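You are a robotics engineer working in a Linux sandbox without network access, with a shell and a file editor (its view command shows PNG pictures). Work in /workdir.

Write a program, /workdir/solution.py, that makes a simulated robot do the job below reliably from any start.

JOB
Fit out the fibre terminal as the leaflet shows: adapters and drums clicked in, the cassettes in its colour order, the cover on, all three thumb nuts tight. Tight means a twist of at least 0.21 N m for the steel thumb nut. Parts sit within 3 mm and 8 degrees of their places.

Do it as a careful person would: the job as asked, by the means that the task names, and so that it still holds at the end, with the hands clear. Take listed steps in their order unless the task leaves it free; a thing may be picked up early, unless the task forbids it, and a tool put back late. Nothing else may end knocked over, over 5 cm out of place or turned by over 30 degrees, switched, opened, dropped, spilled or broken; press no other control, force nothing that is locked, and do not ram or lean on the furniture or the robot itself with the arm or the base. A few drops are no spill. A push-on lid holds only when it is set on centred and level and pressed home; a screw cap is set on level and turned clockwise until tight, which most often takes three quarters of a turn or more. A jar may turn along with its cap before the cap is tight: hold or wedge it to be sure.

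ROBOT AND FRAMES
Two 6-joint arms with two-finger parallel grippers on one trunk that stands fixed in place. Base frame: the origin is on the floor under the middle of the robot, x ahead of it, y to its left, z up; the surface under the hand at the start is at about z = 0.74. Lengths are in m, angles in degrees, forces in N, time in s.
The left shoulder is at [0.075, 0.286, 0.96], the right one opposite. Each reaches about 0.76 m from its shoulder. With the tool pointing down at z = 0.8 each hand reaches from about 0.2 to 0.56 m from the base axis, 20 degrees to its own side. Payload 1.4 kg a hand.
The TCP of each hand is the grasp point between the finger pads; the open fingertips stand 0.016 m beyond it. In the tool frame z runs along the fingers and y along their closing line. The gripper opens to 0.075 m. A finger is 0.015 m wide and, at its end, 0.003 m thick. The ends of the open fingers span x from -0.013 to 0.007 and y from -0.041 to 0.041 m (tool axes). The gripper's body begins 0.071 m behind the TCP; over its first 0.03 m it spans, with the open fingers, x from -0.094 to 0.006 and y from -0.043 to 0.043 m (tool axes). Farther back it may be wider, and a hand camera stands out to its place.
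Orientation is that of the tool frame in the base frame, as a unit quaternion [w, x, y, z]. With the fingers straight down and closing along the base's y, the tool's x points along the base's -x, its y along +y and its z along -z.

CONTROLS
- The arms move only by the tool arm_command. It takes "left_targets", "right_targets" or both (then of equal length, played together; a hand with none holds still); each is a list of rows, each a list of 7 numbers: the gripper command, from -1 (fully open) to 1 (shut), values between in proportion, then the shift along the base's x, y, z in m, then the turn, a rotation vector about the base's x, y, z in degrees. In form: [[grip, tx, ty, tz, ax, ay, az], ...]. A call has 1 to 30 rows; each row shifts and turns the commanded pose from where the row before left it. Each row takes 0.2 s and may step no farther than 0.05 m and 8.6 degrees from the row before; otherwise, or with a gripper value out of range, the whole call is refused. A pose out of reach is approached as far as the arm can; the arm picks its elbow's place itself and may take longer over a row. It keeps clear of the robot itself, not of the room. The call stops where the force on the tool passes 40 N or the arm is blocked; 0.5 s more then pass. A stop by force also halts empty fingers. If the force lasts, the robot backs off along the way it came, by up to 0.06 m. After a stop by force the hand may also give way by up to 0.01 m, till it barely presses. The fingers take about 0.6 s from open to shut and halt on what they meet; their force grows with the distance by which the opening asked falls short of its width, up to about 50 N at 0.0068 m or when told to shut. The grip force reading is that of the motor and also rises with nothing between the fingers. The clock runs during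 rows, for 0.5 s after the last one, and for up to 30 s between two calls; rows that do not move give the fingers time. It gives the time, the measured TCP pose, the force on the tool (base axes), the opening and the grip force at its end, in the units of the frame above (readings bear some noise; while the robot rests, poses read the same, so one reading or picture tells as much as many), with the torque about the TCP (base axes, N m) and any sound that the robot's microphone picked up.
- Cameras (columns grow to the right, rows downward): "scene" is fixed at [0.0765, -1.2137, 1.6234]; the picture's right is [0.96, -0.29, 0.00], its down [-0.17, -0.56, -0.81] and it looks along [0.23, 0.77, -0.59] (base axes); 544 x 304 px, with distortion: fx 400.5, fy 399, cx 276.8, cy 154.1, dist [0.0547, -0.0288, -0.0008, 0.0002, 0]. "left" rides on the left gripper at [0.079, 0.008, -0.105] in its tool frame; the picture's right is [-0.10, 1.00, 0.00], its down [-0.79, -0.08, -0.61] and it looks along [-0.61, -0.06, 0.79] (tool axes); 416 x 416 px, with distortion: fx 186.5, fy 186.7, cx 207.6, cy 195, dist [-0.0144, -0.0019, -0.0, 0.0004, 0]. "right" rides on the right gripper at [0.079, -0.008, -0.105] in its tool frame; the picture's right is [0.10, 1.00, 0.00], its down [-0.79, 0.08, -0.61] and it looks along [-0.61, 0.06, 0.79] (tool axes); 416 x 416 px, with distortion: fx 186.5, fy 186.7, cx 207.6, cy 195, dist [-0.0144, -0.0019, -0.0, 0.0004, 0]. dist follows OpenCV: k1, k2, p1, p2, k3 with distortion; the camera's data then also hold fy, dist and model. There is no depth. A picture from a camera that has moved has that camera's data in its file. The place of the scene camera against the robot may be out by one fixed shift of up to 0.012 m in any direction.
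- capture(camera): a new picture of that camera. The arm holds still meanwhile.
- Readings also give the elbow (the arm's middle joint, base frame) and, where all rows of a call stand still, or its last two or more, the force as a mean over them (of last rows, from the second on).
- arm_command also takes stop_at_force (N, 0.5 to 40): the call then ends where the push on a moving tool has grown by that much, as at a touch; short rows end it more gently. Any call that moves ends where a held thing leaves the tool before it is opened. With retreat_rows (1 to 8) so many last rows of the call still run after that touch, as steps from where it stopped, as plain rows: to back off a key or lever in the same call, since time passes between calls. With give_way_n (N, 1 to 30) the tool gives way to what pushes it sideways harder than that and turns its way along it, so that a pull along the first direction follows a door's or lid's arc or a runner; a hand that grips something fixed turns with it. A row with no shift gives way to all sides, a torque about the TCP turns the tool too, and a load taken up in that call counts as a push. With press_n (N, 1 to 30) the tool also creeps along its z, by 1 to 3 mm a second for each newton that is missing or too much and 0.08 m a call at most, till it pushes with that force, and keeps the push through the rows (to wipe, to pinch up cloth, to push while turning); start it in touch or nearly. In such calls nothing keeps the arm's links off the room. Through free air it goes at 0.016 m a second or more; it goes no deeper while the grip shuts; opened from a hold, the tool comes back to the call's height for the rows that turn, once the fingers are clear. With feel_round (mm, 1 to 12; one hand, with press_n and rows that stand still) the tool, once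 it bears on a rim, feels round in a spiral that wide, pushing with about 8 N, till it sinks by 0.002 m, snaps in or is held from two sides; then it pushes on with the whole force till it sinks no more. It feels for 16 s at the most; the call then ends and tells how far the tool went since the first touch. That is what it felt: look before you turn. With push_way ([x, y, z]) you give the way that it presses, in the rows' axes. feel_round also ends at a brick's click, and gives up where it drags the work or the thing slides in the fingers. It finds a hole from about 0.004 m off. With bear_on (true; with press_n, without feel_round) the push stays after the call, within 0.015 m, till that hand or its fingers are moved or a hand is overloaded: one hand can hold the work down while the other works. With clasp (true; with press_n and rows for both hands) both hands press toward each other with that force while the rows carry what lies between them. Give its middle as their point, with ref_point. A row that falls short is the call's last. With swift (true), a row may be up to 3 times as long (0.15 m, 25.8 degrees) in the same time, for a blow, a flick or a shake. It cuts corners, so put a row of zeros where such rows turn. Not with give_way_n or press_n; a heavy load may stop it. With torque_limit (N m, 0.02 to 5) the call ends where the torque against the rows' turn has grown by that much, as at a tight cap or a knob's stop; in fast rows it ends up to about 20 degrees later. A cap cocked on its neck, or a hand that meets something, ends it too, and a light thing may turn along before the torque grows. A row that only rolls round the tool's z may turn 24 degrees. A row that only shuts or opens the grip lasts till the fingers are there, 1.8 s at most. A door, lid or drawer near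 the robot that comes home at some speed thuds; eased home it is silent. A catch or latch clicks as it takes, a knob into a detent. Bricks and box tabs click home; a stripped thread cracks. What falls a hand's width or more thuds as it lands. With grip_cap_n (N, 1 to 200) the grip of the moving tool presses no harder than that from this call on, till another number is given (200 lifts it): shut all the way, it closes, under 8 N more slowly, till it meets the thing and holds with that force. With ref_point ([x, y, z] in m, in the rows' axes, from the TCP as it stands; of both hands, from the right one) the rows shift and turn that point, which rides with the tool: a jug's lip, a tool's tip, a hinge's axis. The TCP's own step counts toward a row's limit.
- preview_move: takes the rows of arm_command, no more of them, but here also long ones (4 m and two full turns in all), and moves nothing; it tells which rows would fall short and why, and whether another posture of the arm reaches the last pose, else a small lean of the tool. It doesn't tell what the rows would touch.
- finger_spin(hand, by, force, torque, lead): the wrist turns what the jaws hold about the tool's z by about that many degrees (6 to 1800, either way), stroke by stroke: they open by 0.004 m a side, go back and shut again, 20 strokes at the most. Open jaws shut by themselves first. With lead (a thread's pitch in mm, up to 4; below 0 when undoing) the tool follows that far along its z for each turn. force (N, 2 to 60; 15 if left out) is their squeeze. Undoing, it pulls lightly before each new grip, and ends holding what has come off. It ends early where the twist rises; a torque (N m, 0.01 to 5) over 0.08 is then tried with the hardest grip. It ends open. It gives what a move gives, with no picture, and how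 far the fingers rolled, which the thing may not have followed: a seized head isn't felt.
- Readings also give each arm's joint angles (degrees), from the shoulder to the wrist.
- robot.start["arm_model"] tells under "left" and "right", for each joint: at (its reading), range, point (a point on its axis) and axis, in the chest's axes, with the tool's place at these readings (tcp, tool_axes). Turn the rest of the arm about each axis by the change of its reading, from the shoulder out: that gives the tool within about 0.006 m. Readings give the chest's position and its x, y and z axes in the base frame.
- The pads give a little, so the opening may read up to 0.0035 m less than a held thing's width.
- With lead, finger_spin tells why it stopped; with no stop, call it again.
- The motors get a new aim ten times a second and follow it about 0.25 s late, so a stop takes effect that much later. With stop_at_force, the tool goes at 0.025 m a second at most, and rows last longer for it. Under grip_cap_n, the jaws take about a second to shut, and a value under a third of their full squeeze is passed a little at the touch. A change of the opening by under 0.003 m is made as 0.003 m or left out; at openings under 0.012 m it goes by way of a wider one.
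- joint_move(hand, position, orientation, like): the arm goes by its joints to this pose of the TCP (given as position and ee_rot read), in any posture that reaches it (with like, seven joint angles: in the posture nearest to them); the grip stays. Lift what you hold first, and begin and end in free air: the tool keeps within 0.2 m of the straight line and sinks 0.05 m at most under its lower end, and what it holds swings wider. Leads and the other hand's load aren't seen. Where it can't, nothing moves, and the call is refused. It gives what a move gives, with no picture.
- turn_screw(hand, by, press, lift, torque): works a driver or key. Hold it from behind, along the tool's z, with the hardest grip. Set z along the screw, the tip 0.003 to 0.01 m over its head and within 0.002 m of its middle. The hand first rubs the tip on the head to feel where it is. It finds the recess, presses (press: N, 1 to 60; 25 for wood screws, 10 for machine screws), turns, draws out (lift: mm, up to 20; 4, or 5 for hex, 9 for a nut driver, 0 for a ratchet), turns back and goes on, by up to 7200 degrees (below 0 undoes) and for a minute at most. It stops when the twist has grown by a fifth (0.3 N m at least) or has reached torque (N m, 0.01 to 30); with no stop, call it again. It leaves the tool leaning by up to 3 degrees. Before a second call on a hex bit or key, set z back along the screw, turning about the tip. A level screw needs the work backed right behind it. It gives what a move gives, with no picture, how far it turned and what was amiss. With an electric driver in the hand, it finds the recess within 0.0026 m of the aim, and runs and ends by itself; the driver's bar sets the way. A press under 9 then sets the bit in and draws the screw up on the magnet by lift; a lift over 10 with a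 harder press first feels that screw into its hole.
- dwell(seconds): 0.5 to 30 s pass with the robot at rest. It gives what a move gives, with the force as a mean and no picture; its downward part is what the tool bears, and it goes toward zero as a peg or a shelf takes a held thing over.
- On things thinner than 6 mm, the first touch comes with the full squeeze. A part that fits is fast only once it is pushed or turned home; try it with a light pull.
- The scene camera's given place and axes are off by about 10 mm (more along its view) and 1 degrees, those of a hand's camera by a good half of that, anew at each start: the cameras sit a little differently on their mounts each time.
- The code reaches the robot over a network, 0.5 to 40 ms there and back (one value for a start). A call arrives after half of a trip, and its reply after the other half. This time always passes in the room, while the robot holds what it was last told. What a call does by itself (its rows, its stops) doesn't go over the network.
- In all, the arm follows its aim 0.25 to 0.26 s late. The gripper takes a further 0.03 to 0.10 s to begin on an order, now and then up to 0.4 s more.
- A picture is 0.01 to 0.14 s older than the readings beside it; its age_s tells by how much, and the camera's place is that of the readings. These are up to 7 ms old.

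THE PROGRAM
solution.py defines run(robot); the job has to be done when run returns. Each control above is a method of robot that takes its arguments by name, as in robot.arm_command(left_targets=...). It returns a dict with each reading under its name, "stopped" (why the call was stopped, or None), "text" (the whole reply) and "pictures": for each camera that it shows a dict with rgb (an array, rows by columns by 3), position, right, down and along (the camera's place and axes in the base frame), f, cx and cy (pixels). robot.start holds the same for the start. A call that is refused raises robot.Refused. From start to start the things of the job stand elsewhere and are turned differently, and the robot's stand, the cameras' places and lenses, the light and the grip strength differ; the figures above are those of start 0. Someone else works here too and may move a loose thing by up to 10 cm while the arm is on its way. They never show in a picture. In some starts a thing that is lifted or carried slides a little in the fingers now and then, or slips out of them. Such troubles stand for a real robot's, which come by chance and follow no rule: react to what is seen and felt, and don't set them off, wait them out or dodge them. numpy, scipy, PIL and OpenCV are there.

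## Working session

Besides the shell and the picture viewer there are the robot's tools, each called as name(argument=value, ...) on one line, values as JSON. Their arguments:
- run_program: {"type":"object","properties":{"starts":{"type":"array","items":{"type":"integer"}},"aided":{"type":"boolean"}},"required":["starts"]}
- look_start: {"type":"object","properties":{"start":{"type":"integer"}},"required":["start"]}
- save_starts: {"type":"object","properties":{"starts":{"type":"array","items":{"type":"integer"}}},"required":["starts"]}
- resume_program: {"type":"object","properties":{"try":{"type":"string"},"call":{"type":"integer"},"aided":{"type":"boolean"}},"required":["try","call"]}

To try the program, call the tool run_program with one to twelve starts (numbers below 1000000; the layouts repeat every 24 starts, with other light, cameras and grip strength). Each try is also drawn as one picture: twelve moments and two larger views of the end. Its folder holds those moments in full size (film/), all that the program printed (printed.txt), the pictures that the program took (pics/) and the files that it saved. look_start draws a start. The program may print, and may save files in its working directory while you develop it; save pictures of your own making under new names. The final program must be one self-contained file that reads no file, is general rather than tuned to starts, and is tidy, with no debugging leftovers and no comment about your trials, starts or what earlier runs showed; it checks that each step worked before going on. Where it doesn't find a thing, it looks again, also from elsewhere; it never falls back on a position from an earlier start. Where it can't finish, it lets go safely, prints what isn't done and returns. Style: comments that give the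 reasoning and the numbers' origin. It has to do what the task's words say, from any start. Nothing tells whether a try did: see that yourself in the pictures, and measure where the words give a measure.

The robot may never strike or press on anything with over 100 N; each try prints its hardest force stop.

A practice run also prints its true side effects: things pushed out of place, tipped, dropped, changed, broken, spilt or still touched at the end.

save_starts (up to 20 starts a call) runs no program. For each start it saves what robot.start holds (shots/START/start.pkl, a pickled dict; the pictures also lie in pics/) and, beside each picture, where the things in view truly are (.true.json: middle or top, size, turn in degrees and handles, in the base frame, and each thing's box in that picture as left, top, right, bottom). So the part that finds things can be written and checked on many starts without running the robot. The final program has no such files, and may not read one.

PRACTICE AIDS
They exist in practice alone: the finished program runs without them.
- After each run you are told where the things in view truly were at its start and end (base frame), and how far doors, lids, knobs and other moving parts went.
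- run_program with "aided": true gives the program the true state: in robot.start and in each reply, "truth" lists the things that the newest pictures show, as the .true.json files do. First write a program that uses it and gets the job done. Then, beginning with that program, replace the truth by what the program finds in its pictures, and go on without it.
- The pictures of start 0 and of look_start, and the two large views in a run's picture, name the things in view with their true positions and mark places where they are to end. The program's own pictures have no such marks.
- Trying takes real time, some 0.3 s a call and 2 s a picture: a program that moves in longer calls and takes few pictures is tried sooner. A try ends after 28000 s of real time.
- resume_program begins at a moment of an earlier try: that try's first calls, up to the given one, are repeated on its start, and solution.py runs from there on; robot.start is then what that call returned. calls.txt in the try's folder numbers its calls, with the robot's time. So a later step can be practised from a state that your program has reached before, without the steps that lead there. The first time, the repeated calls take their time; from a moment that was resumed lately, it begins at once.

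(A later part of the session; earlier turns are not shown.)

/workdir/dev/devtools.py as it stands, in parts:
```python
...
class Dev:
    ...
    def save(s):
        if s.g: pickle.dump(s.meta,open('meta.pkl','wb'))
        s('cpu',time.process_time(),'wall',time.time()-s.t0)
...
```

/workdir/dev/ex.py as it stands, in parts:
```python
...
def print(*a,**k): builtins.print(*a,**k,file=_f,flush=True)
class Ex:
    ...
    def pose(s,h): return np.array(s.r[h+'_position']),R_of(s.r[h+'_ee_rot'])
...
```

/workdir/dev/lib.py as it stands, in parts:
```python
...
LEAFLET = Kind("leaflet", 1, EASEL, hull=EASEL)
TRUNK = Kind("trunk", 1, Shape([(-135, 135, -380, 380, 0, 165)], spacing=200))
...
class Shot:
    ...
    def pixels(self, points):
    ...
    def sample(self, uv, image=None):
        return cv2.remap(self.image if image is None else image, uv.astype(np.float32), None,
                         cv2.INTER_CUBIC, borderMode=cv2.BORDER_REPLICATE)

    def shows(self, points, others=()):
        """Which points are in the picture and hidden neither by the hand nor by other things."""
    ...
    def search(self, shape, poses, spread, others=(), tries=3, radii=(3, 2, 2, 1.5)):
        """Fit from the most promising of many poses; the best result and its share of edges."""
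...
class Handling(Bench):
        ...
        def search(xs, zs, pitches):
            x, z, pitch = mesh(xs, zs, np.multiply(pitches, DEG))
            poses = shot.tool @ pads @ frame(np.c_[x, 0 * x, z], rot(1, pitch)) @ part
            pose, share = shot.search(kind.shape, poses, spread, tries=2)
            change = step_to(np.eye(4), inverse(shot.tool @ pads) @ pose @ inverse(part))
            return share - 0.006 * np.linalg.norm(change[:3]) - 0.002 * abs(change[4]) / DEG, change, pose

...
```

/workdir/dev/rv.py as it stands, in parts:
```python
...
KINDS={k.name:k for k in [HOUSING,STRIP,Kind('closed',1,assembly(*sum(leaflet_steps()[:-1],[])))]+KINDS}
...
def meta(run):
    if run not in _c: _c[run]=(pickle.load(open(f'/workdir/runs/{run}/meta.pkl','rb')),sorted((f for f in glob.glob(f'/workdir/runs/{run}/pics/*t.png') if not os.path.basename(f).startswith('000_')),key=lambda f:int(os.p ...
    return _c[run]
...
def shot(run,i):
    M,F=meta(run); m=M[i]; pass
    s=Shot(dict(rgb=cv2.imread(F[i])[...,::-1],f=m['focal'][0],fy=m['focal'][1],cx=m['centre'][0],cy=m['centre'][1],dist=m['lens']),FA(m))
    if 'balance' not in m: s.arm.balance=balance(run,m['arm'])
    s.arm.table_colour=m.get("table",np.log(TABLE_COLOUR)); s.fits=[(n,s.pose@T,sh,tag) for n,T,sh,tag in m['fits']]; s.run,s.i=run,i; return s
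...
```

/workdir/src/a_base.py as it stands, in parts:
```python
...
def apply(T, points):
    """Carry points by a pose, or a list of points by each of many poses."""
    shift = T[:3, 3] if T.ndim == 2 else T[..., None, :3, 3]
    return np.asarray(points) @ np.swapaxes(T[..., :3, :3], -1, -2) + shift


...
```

```bash
cd /workdir; cat > dev/sq <<'EOF'
#!/bin/bash
# sq RUN [n]: troubles, each sort at most n times, with counts
for d in "$@"; do echo "== $d"; grep -E "TROUBLE|HEARD|CRASH|Error|cannot" /workdir/runs/$d/log.txt | sed -E 's/ +/ /g' | awk -v n=${N:-2} '{k=$0; sub(/^\[[^]]*\] /,"",k); gsub(/[-0-9.]+/,"",k); c[k]++; if(c[k]<=n) print substr($0,1,120)} END{for(k in c) if(c[k]>n) print "   x" c[k], substr(k,1,70)}'; tail -1 /workdir/runs/$d/log.txt; done
EOF
chmod +x dev/sq; dev/sq 022_start{267,270,271,272,273,274,275,276}
```

```text
== 022_start267
[359s c259 p57] TROUBLE the green adapter is out of reach
[364s c262 p58] TROUBLE the green adapter is out of reach
[424s c312 p74] TROUBLE the green adapter is not to be seen
[502s c367 p90] cannot -25.62 7.47
[502s c367 p90] TROUBLE the adapter 5 cannot be fitted as it is held
   x3 TROUBLE the green adapter is out of reach
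[2428s c1485 p283] cpu 386.23 wall 10737.73
== 022_start270
[552s c394 p79] TROUBLE the orange cassette cannot be taken as planned
[1362s c933 p176] TROUBLE the housing is not where it was
[1604s c1117 p206] TROUBLE the right drum does not enter its guides
[1732s c1216 p222] TROUBLE the left arm: stopped in row 3 (left hand): the force on the tool passed its limit at 42 N (t
[1745s c1229 p224] TROUBLE the drum is not where it was
[1766s c1247 p227] TROUBLE the drum was not gripped properly
[1785s c1266 p230] TROUBLE the drum was not gripped properly
[1852s c1333 p242] TROUBLE the drum is not where it was
[2012s c1491 p271] TROUBLE the left arm: it did not get to its place
[2132s c1599 p289] TROUBLE the housing is not where it was
[2288s c1724 p311] TROUBLE the right drum does not enter its guides
   x16 TROUBLE the drum was not gripped properly
   x4 TROUBLE the drum is not where it was
   x3 TROUBLE the housing is not where it was
[2436s c1855 p333] cpu 287.54 wall 9981.03
== 022_start271
[467s c335 p71] TROUBLE the green adapter cannot be taken as planned
[589s c413 p84] TROUBLE the green adapter was not gripped properly
[618s c435 p88] TROUBLE the green adapter is out of reach
[622s c438 p89] TROUBLE the green adapter is out of reach
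[698s c494 p107] TROUBLE the green adapter is not to be seen
[772s c544 p123] TROUBLE the green adapter is not to be seen
   x20 TROUBLE the green adapter is out of reach
   x7 TROUBLE the green adapter is not to be seen
[1188s c848 p219] cpu 188.86 wall 2397.93
== 022_start272
[1004s c682 p135] TROUBLE the capsule cannot be taken as planned
[1135s c796 p155] TROUBLE the left arm: it did not get to its place
[2250s c1398 p255] cpu 352.45 wall 10429.61
== 022_start273
[536s c415 p82] TROUBLE the adapter 4 does not enter its guides
[1684s c1208 p220] TROUBLE the grommet is not where it was
[1746s c1255 p235] TROUBLE the grommet is not to be seen
[1851s c1315 p252] TROUBLE the grommet cannot be taken as planned
[1862s c1319 p253] TROUBLE the grommet cannot be taken as planned
[1899s c1339 p256] TROUBLE the grommet was not gripped properly
[1918s c1351 p260] TROUBLE the grommet is not where it was
[1966s c1374 p267] TROUBLE the grommet is not to be seen
[2337s c1622 p336] TROUBLE the grommet was not gripped properly
[2610s c1834 p382] TROUBLE the housing is not where it was
[2614s c1835 p382] TROUBLE the right arm: it did not get to its place
   x6 TROUBLE the grommet is not to be seen
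   x9 TROUBLE the grommet is not where it was
   x6 TROUBLE the grommet cannot be taken as planned
   x4 TROUBLE the grommet was not gripped properly
[2621s c1838 p382] cpu 403.87 wall 9742.75
== 022_start274
[1166s c823 p162] TROUBLE the drum was not gripped properly
[1442s c1071 p210] TROUBLE there is no better place for the housing
[1442s c1071 p210] TROUBLE there is no better place for the housing
   x25 TROUBLE there is no better place for the housing
[1467s c1072 p210] cpu 225.27 wall 5205.74
== 022_start275
[334s c230 p51] TROUBLE the green adapter is not where it was
[403s c282 p61] TROUBLE the green adapter cannot be taken as planned
[417s c285 p62] TROUBLE the green adapter cannot be taken as planned
[472s c310 p67] cannot 39.55 -7.7
[472s c310 p67] TROUBLE the adapter 3 cannot be fitted as it is held
[1634s c1144 p215] TROUBLE the cover cannot be taken as planned
[1815s c1271 p237] TROUBLE the housing is not where it was
   x3 TROUBLE the green adapter cannot be taken as planned
[2559s c1568 p284] cpu 456.8 wall 10503.46
== 022_start276
[407s c286 p62] TROUBLE the adapter 3 does not enter its guides
[689s c513 p103] TROUBLE the adapter 1 does not enter its guides
[724s c543 p109] cannot 89.76 -10.04
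[724s c543 p109] TROUBLE the adapter 1 cannot be fitted as it is held
[1013s c766 p148] TROUBLE the left arm: stopped in row 1 (left hand): the force on the tool passed its limit at 40 N (th
[1018s c767 p148] HEARD heard: thud
[1018s c768 p148] HEARD heard: thud, thud
[1023s c771 p149] TROUBLE the housing is not where it was
[1069s c790 p155] TROUBLE the housing is not to be seen
[1119s c808 p161] TROUBLE the housing is not to be seen
   x4 TROUBLE the adapter  does not enter its guides
   x24 TROUBLE the housing is not to be seen
[2263s c1215 p293] cpu 761.85 wall 6889.52
```

```bash
cd /workdir; cat dev/lg dev/cl; sed -n 1,12p dev/rv.py | cut -c1-220; dev/lg 022_start276 330 740 "PLAN|TROUBLE|landed|INSPECT|took|truly|cannot|rested|inside" | cut -c1-130
```

```text
#!/bin/bash
# lg RUN t0 t1 [grep pattern]
sed -E 's/ +/ /g; s/\[ /[/g; s/ \]/]/g; s/-0\.([] ])/0\1/g; s/\.([] ])/\1/g' /workdir/runs/$1/log.txt | awk -F'[][ s]' -v a=$2 -v b=$3 '$2>=a && $2<=b' | grep -v " stock " | grep -E "${4:-.}" | cut -c1-${W:-150}
#!/bin/bash
# cl RUN c0 c1
awk -v a=$2 -v b=$3 '$1>=a && $1<=b' /workdir/runs/$1/calls.log | grep -v " dwe " | sed -E 's/ +/ /g; s/\[ /[/g; s/ \]/]/g; s/-0\.([] ])/0\1/g; s/\.([] ])/\1/g; s/,//g' | cut -c1-${W:-170}
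"""run viewer: python rv.py 010_start8 18 19 ... [k=3] [crop=420] [raw=1]"""
from lib import *; from u import *; from ba2 import overlay
import sys,glob
KINDS={k.name:k for k in [HOUSING,STRIP,Kind('closed',1,assembly(*sum(leaflet_steps()[:-1],[])))]+KINDS}
class FA:
    def __init__(s,m): s.name=m['arm']; s.shoulder=SHOULDERS[s.name]; s.q=m['q']; s.opening=m['opening']; s.mount=m['mount']; s.offsets=m['offsets']; s.balance=m.get('balance',np.ones(3))
    def true_pose(s,q): return forward(s.shoulder,q+s.offsets)[0]
_c={}
def meta(run):
    if run not in _c: _c[run]=(pickle.load(open(f'/workdir/runs/{run}/meta.pkl','rb')),sorted((f for f in glob.glob(f'/workdir/runs/{run}/pics/*t.png') if not os.path.basename(f).startswith('000_')),key=lambda f:int(os.p
    return _c[run]
@functools.cache
[332s c232 p53] truly green adapter [-3 0.5 -2.6] tilt 1 est 0.37
[336s c236 p53] landed [-0.3 0.1 5.8 0.1 0 0] depth 7
[337s c238 p54] truly green adapter [-3.6 1.1 -2.5] tilt 1 est 0.19
[337s c238 p54] rested [0.8 -0.1 6.7 0.2 -0.1 0]
[351s c246 p55] truly green adapter [-3.8 0 -2.9] tilt 1 est 0.08
[355s c249 p55] landed [-0.9 -1.8 5.9 -0.1 0.4 -0.1] depth 7
[357s c252 p56] truly green adapter [-3.5 0.3 -3] tilt 1 est 0.42
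[357s c252 p56] rested [0.4 -0.4 6.7 0 0.4 0.1]
[368s c257 p57] truly green adapter [-4 1.1 -2.7] tilt 0 est 1.05
[368s c257 p57] inside [3.4 -0.4 -0.2 -0.2 1 0.4]
[371s c261 p58] truly green adapter [-4.3 -0.3 -2.3] tilt 0 est 0.86
[376s c265 p58] landed [-1.5 -0.2 7.2 0.1 0.7 0.1] depth 7
[376s c267 p59] truly green adapter [-3.6 -0.2 -2.2] tilt 1 est 0.54
[376s c267 p59] rested [2 -0.9 6.7 0.2 0.5 0]
[389s c274 p60] truly green adapter [-6 0.7 -4.5] tilt 1 est 1.07
[394s c278 p60] landed [-1.6 -0.9 5.2 0.2 0.6 -0.1] depth 7
[395s c280 p61] truly green adapter [-5.6 0.6 -3.9] tilt 0 est 0.57
[395s c280 p61] rested [-0.3 -0.4 6.7 0.1 0.6 0]
[407s c286 p62] truly green adapter [-5.7 0.3 -4.1] tilt 0 est 0.67
[407s c286 p62] inside [6.1 -0.5 -1.6 -0.7 0.1 1.4]
[407s c286 p62] TROUBLE the adapter 3 does not enter its guides
[420s c298 p64] PLAN fit adapter 3 left 22 2.29 2.24
[438s c311 p66] took green adapter error 4.6 37.0 [0 0 0.9 0 -0.3 0]
[446s c318 p68] truly green adapter [-0.6 0.5 -0.5] tilt 1 est 0.51
[450s c324 p69] truly green adapter [-0.8 0.3 -0.9] tilt 0 est 0.3
[455s c328 p69] landed [1.2 0.2 7.1 -0.2 -0.2 -0.1] depth 7
[456s c330 p70] truly green adapter [-0.1 0.6 -1] tilt 0 est 0.34
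[456s c330 p70] rested [2.9 -0.1 6.7 -0.2 -0.2 -0.1]
[462s c334 p71] truly green adapter [-1.4 0 -1.5] tilt 0 est 0.39
[462s c334 p71] inside [1.8 -0.4 1 -0.4 0 0.1]
[473s c343 p72] INSPECT adapter 3 [-0.1 0 0 0 -0.8 -0.3] 0.94
[473s c343 p72] PLAN fit adapter 2 left 28 2.8 2.46
[497s c357 p74] took green adapter error -0.05 37.0 [0.4 0 -1.4 0 -0.3 0]
[506s c364 p76] truly green adapter [2.9 0 0.3] tilt 1 est 0.51
[511s c370 p77] truly green adapter [3 0.1 0.4] tilt 0 est 0.47
[514s c373 p77] landed [2.5 -0.5 8.4 -0.3 -0.4 -0.1] depth 7
[515s c375 p78] truly green adapter [3 -0.2 0.1] tilt 1 est 0.95
[515s c375 p78] rested [8.4 -2.6 6.7 -0.3 -0.9 -0.2]
[520s c378 p79] truly green adapter [-2.3 0.5 -2.8] tilt 1 est 0.96
[520s c378 p79] inside [3 -0.5 -0.3 -1 0 0.2]
[523s c382 p80] truly green adapter [-2.8 -0.3 -2.9] tilt 1 est 0.74
[526s c385 p80] landed [-3 2.4 5.1 -0.1 0.6 0.1] depth 7
[528s c387 p81] truly green adapter [-3.2 -0.2 -3] tilt 1 est 0.34
[528s c387 p81] rested [-2.4 2.6 6.7 0 0.3 0.1]
[540s c393 p82] truly green adapter [-2.9 0.9 -2.5] tilt 1 est 0.89
[540s c393 p82] inside [2.6 -0.4 0 -0.9 0.1 1.4]
[551s c402 p83] INSPECT adapter 2 [-0.1 -0.1 1.1 0.2 -0.3 -0.3] 0.92
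[573s c423 p86] INSPECT adapter 2 [-0.1 0 0.5 -1.3 -0.2 0.2] 0.82
[573s c423 p86] PLAN fit adapter 1 left 35 3.38 3.44
[593s c437 p88] took blue adapter error 0.06 37.0 [-0.4 0 -1.8 0 -0.2 0]
[600s c443 p90] truly blue adapter [2 1.3 0.3] tilt 0 est 0.42
[604s c448 p91] truly blue adapter [2.1 0.9 -0.1] tilt 0 est 0.3
[608s c451 p91] landed [2.6 -0.9 8 -0.4 -0.7 -0.3] depth 7
[609s c453 p92] truly blue adapter [1.7 1.2 -0.3] tilt 1 est 1.06
[609s c453 p92] rested [9.5 -2.5 6.7 -0.4 -1 -0.3]
[614s c456 p93] truly blue adapter [-4.2 -0.1 -2.5] tilt 0 est 0.85
[614s c456 p93] inside [4.4 -0.8 0 -0.3 -0.8 -0.1]
[618s c461 p94] truly blue adapter [-3.8 0.1 -2.9] tilt 1 est 0.15
[623s c465 p94] landed [0.7 -0.9 5.8 0 -0.3 0] depth 7
[624s c467 p95] truly blue adapter [-4.4 0.5 -2.9] tilt 1 est 0.56
[624s c467 p95] rested [1.4 -0.2 6.7 0 -0.6 0.1]
[631s c471 p96] truly blue adapter [-4.1 0.9 -2.3] tilt 1 est 0.97
[631s c471 p96] inside [4.3 -0.8 0.2 0.4 -0.9 0.1]
[636s c476 p97] truly blue adapter [-3.5 0.3 -2.3] tilt 1 est 0.18
[640s c480 p97] landed [1.3 -0.4 6.6 -0.1 0 -0.1] depth 7
[641s c482 p98] truly blue adapter [-3.6 0.8 -2.5] tilt 1 est 0.17
[641s c482 p98] rested [4.2 -2.9 6.7 0 -0.2 -0.3]
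[652s c487 p99] truly blue adapter [-7.5 1.3 -3.7] tilt 0 est 1.17
[652s c487 p99] inside [7.8 -0.9 -1.2 -0.8 -0.8 0.6]
[655s c491 p100] truly blue adapter [-7.8 1.2 -4.1] tilt 1 est 0.52
[660s c495 p100] landed [-2.1 0.9 5.4 0.3 0.5 0.1] depth 7
[660s c497 p101] truly blue adapter [-7.8 1.6 -3.8] tilt 1 est 0.36
[660s c497 p101] rested [-2 0.2 6.7 0.3 0.2 0]
[673s c504 p102] truly blue adapter [-6.8 0.5 -4.4] tilt 2 est 0.91
[678s c508 p102] landed [-1.3 0.9 4.6 0.3 0.6 0.1] depth 7
[679s c510 p103] truly blue adapter [-7.1 -0.1 -4.1] tilt 1 est 0.39
[679s c510 p103] rested [-3.2 4.1 6.7 0.3 0.2 0.5]
[689s c513 p103] TROUBLE the adapter 1 does not enter its guides
[702s c525 p105] PLAN fit adapter 1 left 35 3.13 4.01
[718s c537 p107] took blue adapter error 3.88 37.0 [0.6 0 0.4 0 0 0]
[724s c543 p109] truly blue adapter [-5.9 1.2 -3.4] tilt 18 est 0.56
[724s c543 p109] cannot 89.76 -10.04
[724s c543 p109] TROUBLE the adapter 1 cannot be fitted as it is held
[736s c554 p111] PLAN fit adapter 1 left 35 3.89 3.5
```

```bash
cd /workdir; dev/lg 022_start276 724 1025 "PLAN|TROUBLE|INSPECT|took|cannot|inside|lift|HEARD|refind" | cut -c1-120; dev/cl 022_start276 752 769
```

```text
[724s c543 p109] cannot 89.76 -10.04
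[724s c543 p109] TROUBLE the adapter 1 cannot be fitted as it is held
[736s c554 p111] refind blue adapter [-12.6 -0.2 0 0 0 0] 0.93
[736s c554 p111] PLAN fit adapter 1 left 35 3.89 3.5
[740s c557 p112] refind blue adapter [1.2 -1 0 0 0 0.1] 0.97
[746s c561 p113] refind blue adapter [-1.7 -0.8 0 0 0 0.4] 0.93
[752s c565 p113] took blue adapter error -1.2 37.0 [0.1 0 0.1 0 0.2 0]
[772s c585 p118] inside [5.5 -0.7 -0.2 -0.7 -1.4 0]
[847s c638 p126] TROUBLE the adapter 1 does not enter its guides
[848s c639 p126] test lift 7.4
[860s c650 p128] refind blue adapter [-11.8 0 0 0 0 -1.2] 0.96
[860s c650 p128] PLAN fit adapter 1 left 35 3.53 5.25
[863s c653 p129] refind blue adapter [-0.1 1.6 0 0 0 0.3] 0.93
[872s c657 p130] refind blue adapter [-1.7 0 0 0 0 -0.1] 0.91
[878s c661 p130] took blue adapter error -0.63 37.0 [-0.1 0 0.6 0 0.1 0]
[898s c681 p135] inside [5.4 -0.8 -0.2 -0.2 -0.8 0.2]
[974s c737 p144] inside [8.6 -0.9 -1.2 -0.3 -1.4 0.2]
[974s c737 p144] TROUBLE the adapter 1 does not enter its guides
[975s c738 p144] test lift 6.29
[978s c741 p144] PLAN place [524 -10 177 0 1] -> [508 10 77 0 0] 554.37 7000
[978s c741 p144] PLAN stage thumb nut left 8 [385 -64 0 0 0] -> [339 350 0 0 0] 3.9
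[986s c744 p145] refind thumb nut [-7.1 -1.9 0 0 0 0] 0.65
[990s c748 p146] refind thumb nut [0 -1 0 0 0 0] 0.65
[1001s c755 p146] took thumb nut error 6.49 29.8 [-1.1 0 -0.6 0 0.2 0]
[1013s c766 p148] TROUBLE the left arm: stopped in row 1 (left hand): the force on the tool passed its limit at 40 N (th
[1013s c766 p148] PLAN place [524 -10 177 0 1] -> [524 30 67 0 0] 434.63 7000
[1013s c766 p148] PLAN slide left 28 12 12
[1018s c767 p148] HEARD heard: thud
[1018s c768 p148] HEARD heard: thud, thud
[1023s c771 p149] TROUBLE the housing is not where it was
752 994.1 arm l 1 g-0.12 [4.4 -4.1 20.5] [-0.9 -1 0] > [386.5 -56.6 23.1] [-4.9 5.6 0.6] [-0.03 -0.04 0.01] 42.0 0.1 
753 994.8 arm l 1 g-0.12 [0.8 -0.2 1.9] [0 0 0] > [387.2 -57 27.2] [-1.1 1.4 -0.4] [0.01 -0.03 -0.04] 42.0 0.0 
754 995.5 arm l 1 g-0.12 [0.3 0.1 -0.9] [0 0 0] > [388.4 -55.7 26.5] [-6.0 5.0 0.8] [-0.03 -0.05 0.02] 42.0 0.0 
755 1001.1 arm l 1 g1.00 [0 0 0] [0 0 0] {'grip_cap_n': 200} > [389.2 -57.9 26.5] [1.3 -0.2 1.2] [0.05 0.41 -0.16] 29.8 53.0 
756 1002.0 arm l 2 g1.00 [0 0 35.1] [0 0 0] > [388.4 -55 36] [5.8 -2.2 -6.0] [-0.28 0.46 -0.2] 29.8 52.4 
759 1007.3 arm l 18 g1.00 [-43 415.5 8] [-0.2 -0.7 90] > [345.8 346.8 66.5] [0.1 -0.2 -3.9] [-0.6 -0.31 0.03] 29.8 53.1 
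762 1009.4 arm l 2 g1.00 [0 0 -33.2] [0 0.1 0] > [348.8 352.7 34.2] [-0.8 -0.5 -1.5] [-0.14 -0.19 0.03] 29.8 52.7 
763 1010.1 arm l 1 g1.00 [-4 3.5 -0.5] [0 0 0] > [345.1 356.3 31.8] [2.1 0.4 -3.2] [-0.05 -0.21 0.0] 29.6 53.3 
764 1011.2 arm l 3 g1.00 [0 0 -14.1] [0 0 0] > [346.3 359.1 26] [-0.3 -2.4 6.7] [0.22 0.02 -0.01] 29.6 53.0 
765 1012.0 arm l 1 g1.00 [-2.5 -0.6 -2.3] [-0.1 0.5 0] > [346.3 359.1 26] [-0.1 -0.3 7.6] [0.15 0.04 0.01] 29.6 53.3 
766 1012.8 arm l 1 g-0.12 [0 0 0] [0 0 0] > [345.2 358.1 27.7] [-1.1 -0.9 4.6] [0.09 -0.08 0.01] 41.6 0.2 ['stopped in row 1 (left hand): the force on the tool passed its
767 1017.8 arm l 4 g-0.12 [-0.1 0 102.3] [0 0 0] > [344.1 359.5 127.2] [1.3 0.6 -0.5] [0.05 0.01 0.06] 41.6 0.1 ['heard: thud']
768 1018.5 joi l 1 g0.00 [0 0 0] [0 0 0] > [344.1 359.3 127.6] [-0.5 0.3 -0.3] [0.05 0.0 0.01] 41.6 0.1 ['heard: thud thud']
769 1022.2 arm l 16 g0.38 [81.2 -458.2 -25.6] [0.8 -18 -3.4] > [424 -102.5 109.7] [0.1 -0.9 0.6] [0.05 0.06 0.02] 23.8 0.0 
```

```bash
cd /workdir/dev; sed -n 12,40p rv.py | cut -c1-260; python rv.py 022_start276 105 106 107 108 147 148 k=1 n=3
```

```text
@functools.cache
def balance(run,name):
    import json; d='/workdir/runs/'+run; j=json.load(open(f'{d}/pics/000_{name}.json')); m=next(m for m in meta(run)[0] if m['arm']==name); s=Shot(dict(j,rgb=cv2.imread(f'{d}/pics/000_{name}.png')[...,::-1]),FA(m))
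    s.pose=frame(np.multiply(j['position'],1e3)-TABLE,np.transpose([j[k] for k in('right','down','along')])); s.tool=s.pose@inverse(s.arm.mount); return s.white_balance()
def shot(run,i):
    M,F=meta(run); m=M[i]; pass
    s=Shot(dict(rgb=cv2.imread(F[i])[...,::-1],f=m['focal'][0],fy=m['focal'][1],cx=m['centre'][0],cy=m['centre'][1],dist=m['lens']),FA(m))
    if 'balance' not in m: s.arm.balance=balance(run,m['arm'])
    s.arm.table_colour=m.get("table",np.log(TABLE_COLOUR)); s.fits=[(n,s.pose@T,sh,tag) for n,T,sh,tag in m['fits']]; s.run,s.i=run,i; return s
def view(s,k=3,crop=420,raw=0,only=None):
    fits=[f for f in s.fits if f[0] in KINDS and (only is None or only in f[0])]; fits.sort(key=lambda f:f[0] in('housing','closed'))
    im=overlay(s,[(KINDS[n].shape,T) for n,T,*_ in fits],k,crop if crop<416*k else None,rad=0 if raw else .7)
    cv2.putText(im,f'{s.i} '+' '.join(f'{f[3]}:{f[2]:.2f}' for f in fits[:3]),(3,14),0,.45,(255,255,0),1,cv2.LINE_AA); return im
if __name__=='__main__':
    o=dict(a.split('=') for a in sys.argv if '=' in a); o={k:int(v) for k,v in o.items()}; n=o.pop('n',4); ims=[]
    for a in sys.argv[1:]:
        if '_' in a: run=a
        elif '=' not in a: ims.append(view(shot(run,int(a)),**o))
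    save('a',grid(ims,n))
```

View /workdir/v/a.png

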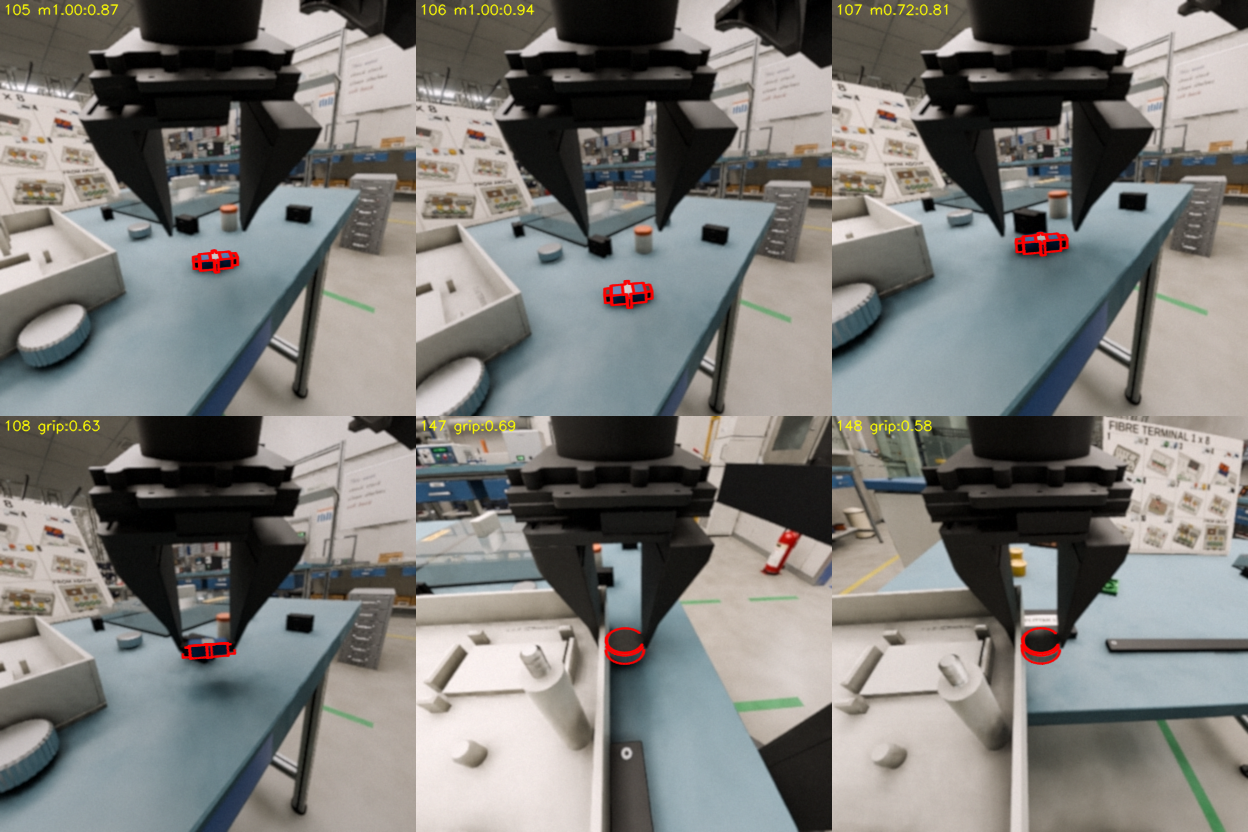

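```bash
cd /workdir/dev; cat > st.py <<'EOF'
"landings per fit by kind and tilt: python st.py 022"
import sys,glob,re,collections
R=collections.defaultdict(list)
for f in sorted(sum((glob.glob(f'/workdir/runs/{r}_*/log.txt') for r in sys.argv[1:]),[])):
    cur=None
    for l in open(f):
        m=re.search(r'PLAN fit (.*) (left|right) (-?\d+) ',l)
        if m: k=m[1]; k=next(x for x in('nut','adapter','cassette','drum','grommet','splitter','capsule','cover') if x in k); cur=[k,int(m[3]),0]
        elif cur and 'landed' in l: cur[2]+=1
        elif cur and ('INSPECT' in l or 'stroke' in l and cur[2]): R[cur[0],cur[1]].append(str(cur[2])); cur=None
        elif cur and 'TROUBLE' in l:
            if cur[2]: R[cur[0],cur[1]].append(f'F{cur[2]}')
            cur=None
for k in sorted({k for k,t in R}): print(k,' | '.join(f'{t}: '+','.join(f'{a}x{b}' for a,b in sorted(collections.Counter(R[k,t]).items())) for kk,t in sorted(R) if kk==k))
EOF
python st.py 022; ./lg 022_start265 600 705 "PLAN|slid|TROUBLE"; grep -m1 "table " ../runs/022_start265/log.txt
```

```text
adapter 8: 1x21,2x2 | 16: 1x9,2x3,3x1 | 22: 1x6,2x2 | 28: 1x9,2x1,5x1,F5x2 | 35: 1x2,5x1,F5x4
capsule 8: 1x4 | 16: 1x3 | 28: 1x2 | 35: 1x1
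cassette 8: 1x20 | 16: 1x1 | 22: 1x3 | 28: 1x12 | 35: 1x4
cover 8: 1x1 | 16: 1x1 | 22: 1x2 | 28: 1x1,3x1
drum 8: 1x5 | 16: 1x3,F1x1 | 22: 1x4,2x1,F1x1,F3x1,F5x1 | 28: 1x1,4x1,F4x1 | 35: 1x2,2x1,F3x1,F5x1
grommet 8: 1x17,2x3 | 16: 4x1 | 22: 1x1,2x1 | 35: 2x1
nut 8: 1x9,2x2,3x1,5x1,F2x1 | 16: 1x4,F1x1
splitter 22: 1x1 | 28: 1x4 | 35: 1x4,3x1
[607s c431 p104] PLAN place [545 -28 -91 0 0] -> [465 -68 -71 0 0] 640.2 all 7000
[607s c431 p104] PLAN stage thumb nut right 8 [392 -50 0 0 0] -> [342 -225 0 0 0] 0.96
[640s c458 p109] PLAN slide right 16 7 7
[655s c468 p111] slid [545 -28 -91 0 0] [465 -68 -71 0 0] [504 -74 -77 0 0] 4.7 [-12.1 -1.7 3.9 100.3 -1275.2 1115.4]
[655s c468 p111] slid [545 -28 -91 0 0] [465 -68 -71 0 0] [504 -74 -77 0 0] 4.7 [-12.1 -1.7 3.9 100.3 -1275.2 1115.4]
[659s c473 p112] PLAN place [517 -83 -82 0 0] -> [469 -83 -72 0 0] 172.71 all 7000
[659s c473 p112] PLAN slide right 16 4 4
[677s c484 p114] slid [517 -83 -82 0 0] [469 -83 -72 0 0] [516 -83 -78 0 0] 3.5 [-13.2 -3.5 6.3 200.8 -849.2 947.7]
[677s c484 p114] slid [517 -83 -82 0 0] [469 -83 -72 0 0] [516 -83 -78 0 0] 3.5 [-13.2 -3.5 6.3 200.8 -849.2 947.7]
[681s c489 p115] PLAN place [520 -91 -81 0 0] -> [472 -91 -81 0 0] 58.68 all 7000
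[681s c489 p115] PLAN slide right 16 4 4
[697s c499 p117] slid [520 -91 -81 0 0] [472 -91 -81 0 0] [504 -100 -85 0 0] 3.3 [-7.1 0.6 2.5 -231.9 1.2 632.5]
[697s c499 p117] slid [520 -91 -81 0 0] [472 -91 -81 0 0] [504 -100 -85 0 0] 3.3 [-7.1 0.6 2.5 -231.9 1.2 632.5]
[701s c504 p118] PLAN stage splitter left 16 [430 297 3 0 0] -> [467 75 0 0 0] 11.35
[125s c89 p27] table [ 312 -623  952  574] strip [393 208  88   0   0] leaflet [846 -59 -84   0   0]
```

```bash
cd /workdir/dev; for s in $(seq 265 276); do echo -n "$s "; grep -m1 "table " ../runs/022_start$s/log.txt | sed -E 's/ +/ /g' | cut -d']' -f2-; done; cat > pv.py <<'EOF'
"plan view mosaic of a survey: python pv.py RUN i0 i1"
from rv import *
def plan(run,ids,z=0,xs=np.arange(200,900,1.),ys=np.arange(-650,650,1.)):
    grid_=np.stack(np.broadcast_arrays(xs[:,None],ys,z),-1); best=np.zeros(grid_.shape[:2]); out=np.zeros(grid_.shape,np.uint8)
    for i in ids:
        s=shot(run,i); way=s.pose[:3,3]-grid_; w=s.shows(grid_)*(way[...,2]/np.linalg.norm(way,axis=-1)); im=s.sample(s.pixels(grid_)); m=w>best; out[m]=np.clip(im[m],0,255); best[m]=w[m]
    return out,xs,ys
if __name__=='__main__':
    run=sys.argv[1]; a,b=map(int,sys.argv[2:4]); out,xs,ys=plan(run,range(a,b+1),4); sc=meta(run)[0][b+1]['scene']
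    out=np.ascontiguousarray(out[::-1,::-1]); px=lambda P:np.c_[ys[-1]-P[:,1],xs[-1]-P[:,0]].astype(np.int32)
    KK={**KINDS,'leaflet':LEAFLET,'trunk':TRUNK}
    for n,T,*_ in sc['things']+sc['fixtures']+[('housing',sc['H'])]: cv2.polylines(out,[px(apply(T,KK[n].outline))],True,(255,0,0),1)
    save('a',out)
EOF
python pv.py 022_start265 16 27
```

```text
265  table [ 312 -623 952 574] strip [393 208 88 0 0] leaflet [846 -59 -84 0 0]
266  table [ 315 -578 955 619] strip [393 175 90 0 0] leaflet [852 64 -92 0 0]
267  table [ 258 -614 898 583] strip [330 163 86 0 0] leaflet [ 735 -134 -92 0 0]
268  table [ 264 -560 904 640] strip [336 193 90 0 0] leaflet [768 46 -87 0 0]
269  table [ 264 -662 904 535] strip [336 88 90 0 0] leaflet [786 -17 -98 0 0]
270  table [ 333 -647 973 553] strip [408 106 87 0 0] leaflet [885 -74 -92 0 0]
271  table [ 366 -656 1006 538] strip [435 94 88 0 0] leaflet [ 903 -155 -92 0 0]
272  table [ 258 -557 898 637] strip [333 190 90 0 0] leaflet [804 -62 -88 0 0]
273  table [ 315 -614 955 589] strip [390 139 90 0 0] leaflet [852 55 -80 0 0]
274  table [ 315 -554 955 643] strip [384 193 92 0 0] leaflet [828 112 -93 0 0]
275  table [ 312 -662 952 532] strip [387 88 88 0 0] leaflet [ 849 -116 -84 0 0]
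276  table [ 309 -629 949 568] strip [387 127 88 0 0] leaflet [840 -74 -86 0 0]
```

View /workdir/v/a.png

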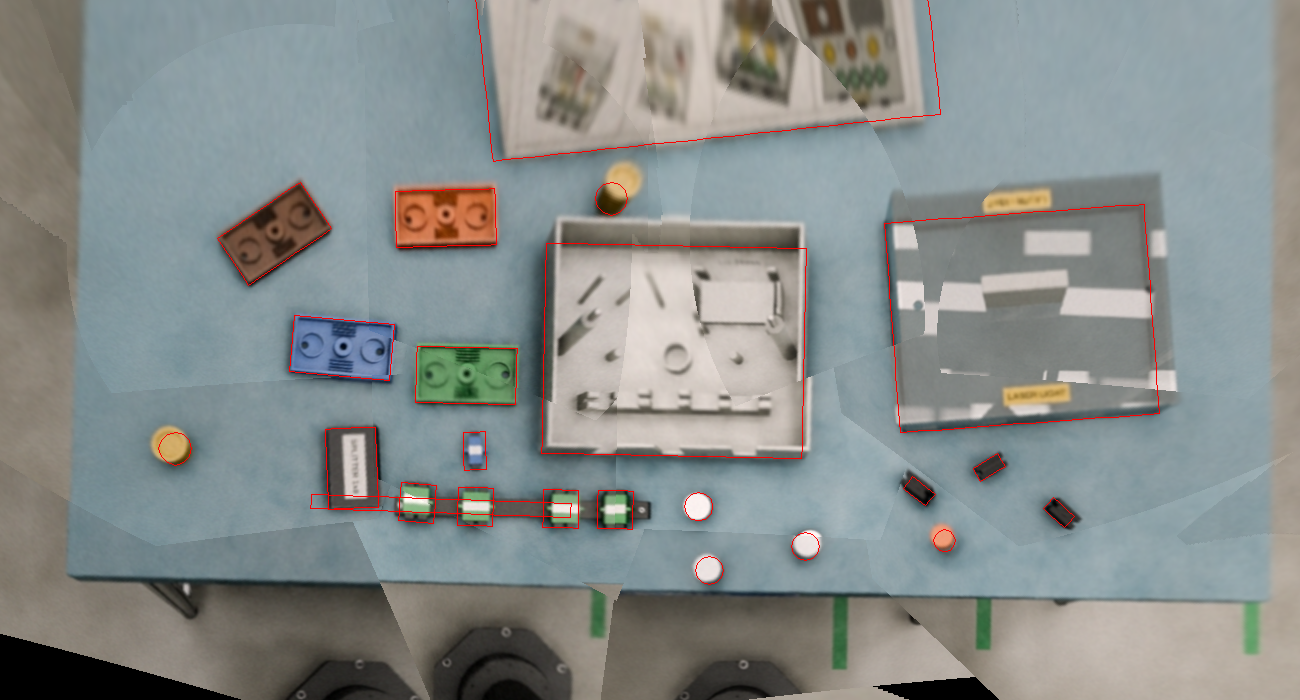

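```bash
cd /workdir/dev; ./lg 022_start266 2140 2225 | cut -c1-120; ./lg 022_start268 1550 1590 | cut -c1-120; ./lg 022_start269 2050 2150 | cut -c1-120;  python rv.py 022_start266 264 265 022_start268 216 217 022_start269 258 261 k=1 n=3
```

```text
[2152s c1427 p262] turn stopped the right arm: stopped in row 29 (right hand): the torque grew by the amount asked; the 
[2152s c1427 p262] turn 200 26.0 -0.02 [0 0 0 0]
[2154s c1430 p262] still moving [0.1 0.2 1.1]
[2155s c1432 p263] housing [-1.1 -0.6 0.2 -0.1 0.4 0.3] 0.7
[2155s c1432 p263] INSPECT right cover nut [-0.2 0 -0.6 -1 -1 0] 0.87
[2155s c1432 p263] PLAN fit left cover nut left 8 3.77 6.31
[2171s c1439 p264] refind thumb nut [-1.9 -17.5 0 0 0 0] 0.22
[2171s c1439 p264] TROUBLE the thumb nut is not where it was
[2183s c1443 p264] still moving [0.9 1.1 0.2]
[2184s c1445 p265] PLAN fit left cover nut left 8 4.57 6.36
[2196s c1450 p266] refind thumb nut [-25.7 15.2 0 0 0 0] 0.15
[2196s c1450 p266] TROUBLE the thumb nut is not where it was
[2208s c1455 p267] PLAN fit left cover nut left 8 5.51 6.41
[2220s c1460 p268] refind thumb nut [-0.7 -17.9 0 0 0 0] 0.21
[2220s c1460 p268] TROUBLE the thumb nut is not where it was
[1551s c1132 p216] housing [0.1 0.5 0.3 -0.3 0.1 -0.4] 0.63
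[1551s c1132 p216] INSPECT cover [-0.4 -1.2 -0.9 -0.4 0.1 0.2] 0.89
[1551s c1132 p216] PLAN fit left cover nut left 8 0.67 2.43
[1565s c1136 p217] refind thumb nut [-1.9 -13.7 0 0 0 0] 0.15
[1565s c1136 p217] TROUBLE the thumb nut is not where it was
[1575s c1140 p218] PLAN fit left cover nut left 8 1.08 2.68
[1586s c1144 p219] refind thumb nut [-3.9 -17.4 0 0 0 0] 0.17
[1586s c1144 p219] TROUBLE the thumb nut is not where it was
[2056s c1378 p251] turn stopped the right arm: stopped in row 19 (right hand): the torque grew by the amount asked; the 
[2056s c1378 p251] turn 200 26.2 -0.05 [0 0 0 0]
[2059s c1382 p252] housing [-0.7 -0.1 1 0.8 0.1 0.1] 0.56
[2059s c1382 p252] housing [-0.7 -0.1 1 0.8 0.1 0.1] 0.56
[2059s c1382 p252] INSPECT right cover nut [-0.1 0 1.6 -3.8 -1.5 0] 0.83
[2059s c1382 p252] PLAN rake thumb nut left [329 -181 0 0 0] [-43.9 78.6 0] 154 0.19
[2073s c1388 p253] refind thumb nut [-0.8 -3.9 0 0 0 0] 0.82
[2076s c1391 p253] TROUBLE the left arm: it did not get to its place
[2076s c1391 p253] PLAN rake thumb nut left [328 -185 0 0 0] [-21.8 39.4 0] 162 -0.14
[2082s c1396 p254] refind thumb nut [-0.8 0.5 0 0 0 0] 0.76
[2085s c1399 p254] TROUBLE the left arm: it did not get to its place
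[2085s c1399 p254] PLAN rake thumb nut left [328 -185 0 0 0] [-43.5 78.8 0] 154 0.08
[2092s c1404 p255] refind thumb nut [1.1 0.1 0 0 0 0] 0.87
[2095s c1407 p255] TROUBLE the left arm: it did not get to its place
[2095s c1407 p255] PLAN rake thumb nut left [329 -185 0 0 0] [-43.6 78.7 0] 154 0.12
[2100s c1412 p256] refind thumb nut [0.2 0.2 0 0 0 0] 0.85
[2103s c1415 p256] TROUBLE the left arm: it did not get to its place
[2103s c1415 p256] PLAN rake thumb nut left [329 -185 0 0 0] [-34 29.5 0] 162 2.13
[2109s c1420 p257] refind thumb nut [-2 -1 0 0 0 0] 0.81
[2112s c1423 p257] TROUBLE the left arm: it did not get to its place
[2112s c1423 p257] PLAN stage thumb nut left -8 [327 -186 0 0 0] -> [444 150 0 0 0] 16.26
[2118s c1428 p258] refind thumb nut [0 1 0 0 0 0] 0.37
[2118s c1428 p258] TROUBLE the thumb nut is not where it was
[2130s c1433 p259] PLAN stage thumb nut left -8 [325 -183 0 0 0] -> [494 100 60 0 0] 13.7
[2143s c1437 p259] still moving [0.7 1.6 -2.1]
[2144s c1439 p260] refind thumb nut [2.3 -0.7 0 0 0 0] 0.44
[2147s c1443 p261] refind thumb nut [0.6 0.7 0 0 0 0] 0.23
[2147s c1443 p261] TROUBLE the thumb nut is not where it was
```

View /workdir/v/a.png

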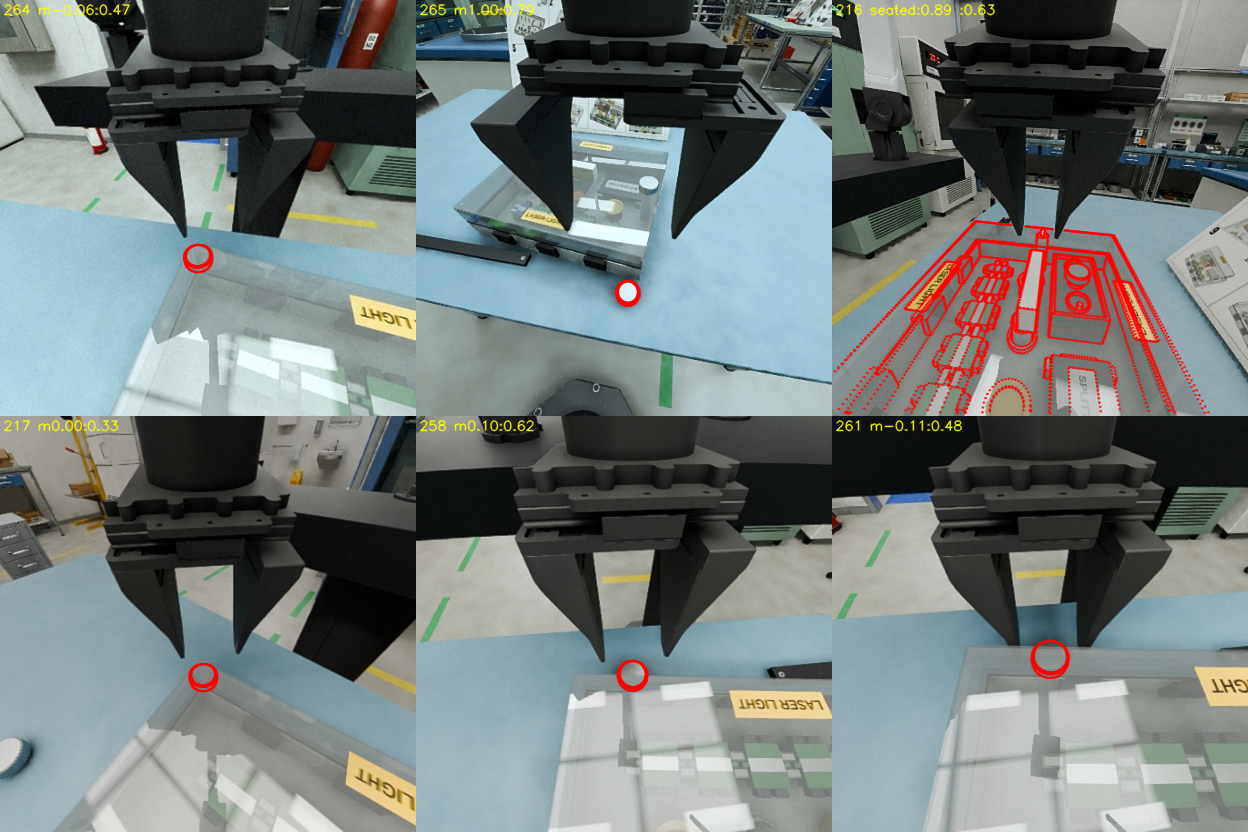

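```bash
cd /workdir/dev; ./lg 022_start269 2600 2652 | cut -c1-140; W=260 ./cl 022_start269 1744 1755;  W=200 ./cl 022_start269 1389 1391; python rv.py 022_start269 340 341 342 343 k=1 n=4
```

```text
[2602s c1727 p338] refind thumb nut [3 -1.1 0 0 0 0] 0.09
[2602s c1727 p338] TROUBLE the thumb nut is not where it was
[2608s c1730 p339] PLAN stage thumb nut left 0 [336 -54 0 0 0] -> [494 225 0 0 0] 8.4
[2619s c1734 p340] refind thumb nut [4.6 27.2 0 0 0 0] 0.48
[2619s c1734 p340] TROUBLE the thumb nut cannot be taken as planned
[2619s c1734 p340] PLAN stage thumb nut right -8 [340 -27 0 0 0] -> [294 -100 75 0 0] 12.43
[2634s c1738 p341] refind thumb nut [4.1 -2.9 0 0 0 0] 0.47
[2638s c1742 p342] refind thumb nut [-6.1 -1 0 0 0 0] 0.51
[2645s c1749 p342] took thumb nut error 1.6 26.2 [-0.6 0 -1 0 -0.4 0]
[2646s c1752 p343] grip thumb nut 26.0 [-0.6 0.1 2.6 0 -8.4 0] 0.36 0.27 => [0.5 0.1 0.2 0 -1 0]
[2648s c1753 p343] TROUBLE the right arm: stopped in row 4 (right hand): the force on the tool passed its limit at 40 N (the readings are fr
[2650s c1754 p343] TROUBLE the right arm: stopped in row 5 (right hand): the force on the tool passed its limit at 59 N (the readings are fr
[2652s c1755 p343] TROUBLE the right arm: stopped in row 5 (right hand): the force on the tool passed its limit at 59 N (the readings are fr
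1744 2639.2 arm r 1 g-0.12 [0.4 2.5 3.5] [0 0 0] > [338.5 -25.8 33.5] [-0.4 -0.8 -0.5] [-0.01 0.0 0.01] 41.9 0.0 
1745 2639.9 arm r 1 g-0.12 [1.5 1.6 2.6] [0 0 0] > [340.2 -23 37.6] [-0.9 -0.2 -0.4] [0.04 -0.01 0.0] 41.9 0.1 
1746 2641.4 arm r 5 g-0.12 [0.1 0.1 -21.1] [0 0 0] > [342.7 -19.4 23.5] [0.3 0.6 -0.4] [0.02 0.06 -0.02] 41.9 0.1 
1747 2642.4 arm r 2 g-0.12 [-4.2 -0.8 -7.5] [0.1 1.2 0] > [340.6 -20.6 18.3] [-1.6 -1.6 2.6] [0.04 0.02 0.02] 41.6 0.0 
1748 2643.1 arm r 1 g-0.12 [4.2 0.7 13.2] [-0.1 -1.2 0] > [340.7 -21.9 21.5] [2.8 3.2 -1.3] [0.01 0.0 0.01] 41.9 0.0 
1749 2644.6 arm r 1 g1.00 [0 0 0] [0 0 0] {'grip_cap_n': 200} > [341.2 -22.4 22.8] [0.5 -1.4 -0.2] [0.05 -0.05 -0.25] 26.2 50.1 
1750 2645.5 arm r 2 g1.00 [-0.1 -0.2 35.1] [0 0 0] > [341.3 -22.2 25.1] [1.6 -0.9 -12.2] [0.15 -0.26 -0.27] 26.0 50.2 
1753 2647.9 arm r 12 g1.00 [-43.6 -72.6 3.3] [-1.4 1.1 -45.1] > [341.6 -22.4 23.4] [-0.8 0.7 0.2] [0.02 -0.11 -0.12] 24.8 49.9 ['stopped in row 4 (right hand): the force on the tool passed its limit at 40 N (the readings are from after the stop); the commanded
1754 2649.8 arm r 5 g1.00 [-0.5 -0.6 111.2] [0 0 0] > [342.7 -22.9 23.7] [-0.3 -0.2 -0.6] [0.18 -0.1 -0.07] 24.4 49.4 ['stopped in row 5 (right hand): the force on the tool passed its limit at 59 N (the readings are from after the stop); the commanded pose is 
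1755 2651.8 arm r 5 g1.00 [-0.5 -0.6 112.4] [0 0 0] > [343.7 -23.3 24.1] [0.6 -0.9 0.2] [0.27 -0.09 -0.05] 23.9 49.8 ['stopped in row 5 (right hand): the force on the tool passed its limit at 59 N (the readings are from after the stop); the commanded pose is n
1389 2074.9 arm l 2 g1.00 [-0.7 -4.2 -31] [0 0 0] > [335.2 -190.7 90] [-0.3 4.7 9.5] [0.17 0.04 0.04] 0.0 35.4 
1390 2075.7 arm l 1 g1.00 [-5.6 1.8 -5.6] [0 0 0] > [334.8 -191.3 90.3] [-0.3 2.2 13.2] [0.12 -0.02 0.02] 0.0 35.2 
1391 2076.4 arm l 1 g1.00 [-5.6 2.2 -5.6] [0 0 0] > [333.9 -191.1 89.6] [0.1 2.8 13.6] [0.14 0.02 0.04] 0.0 35.2 
```

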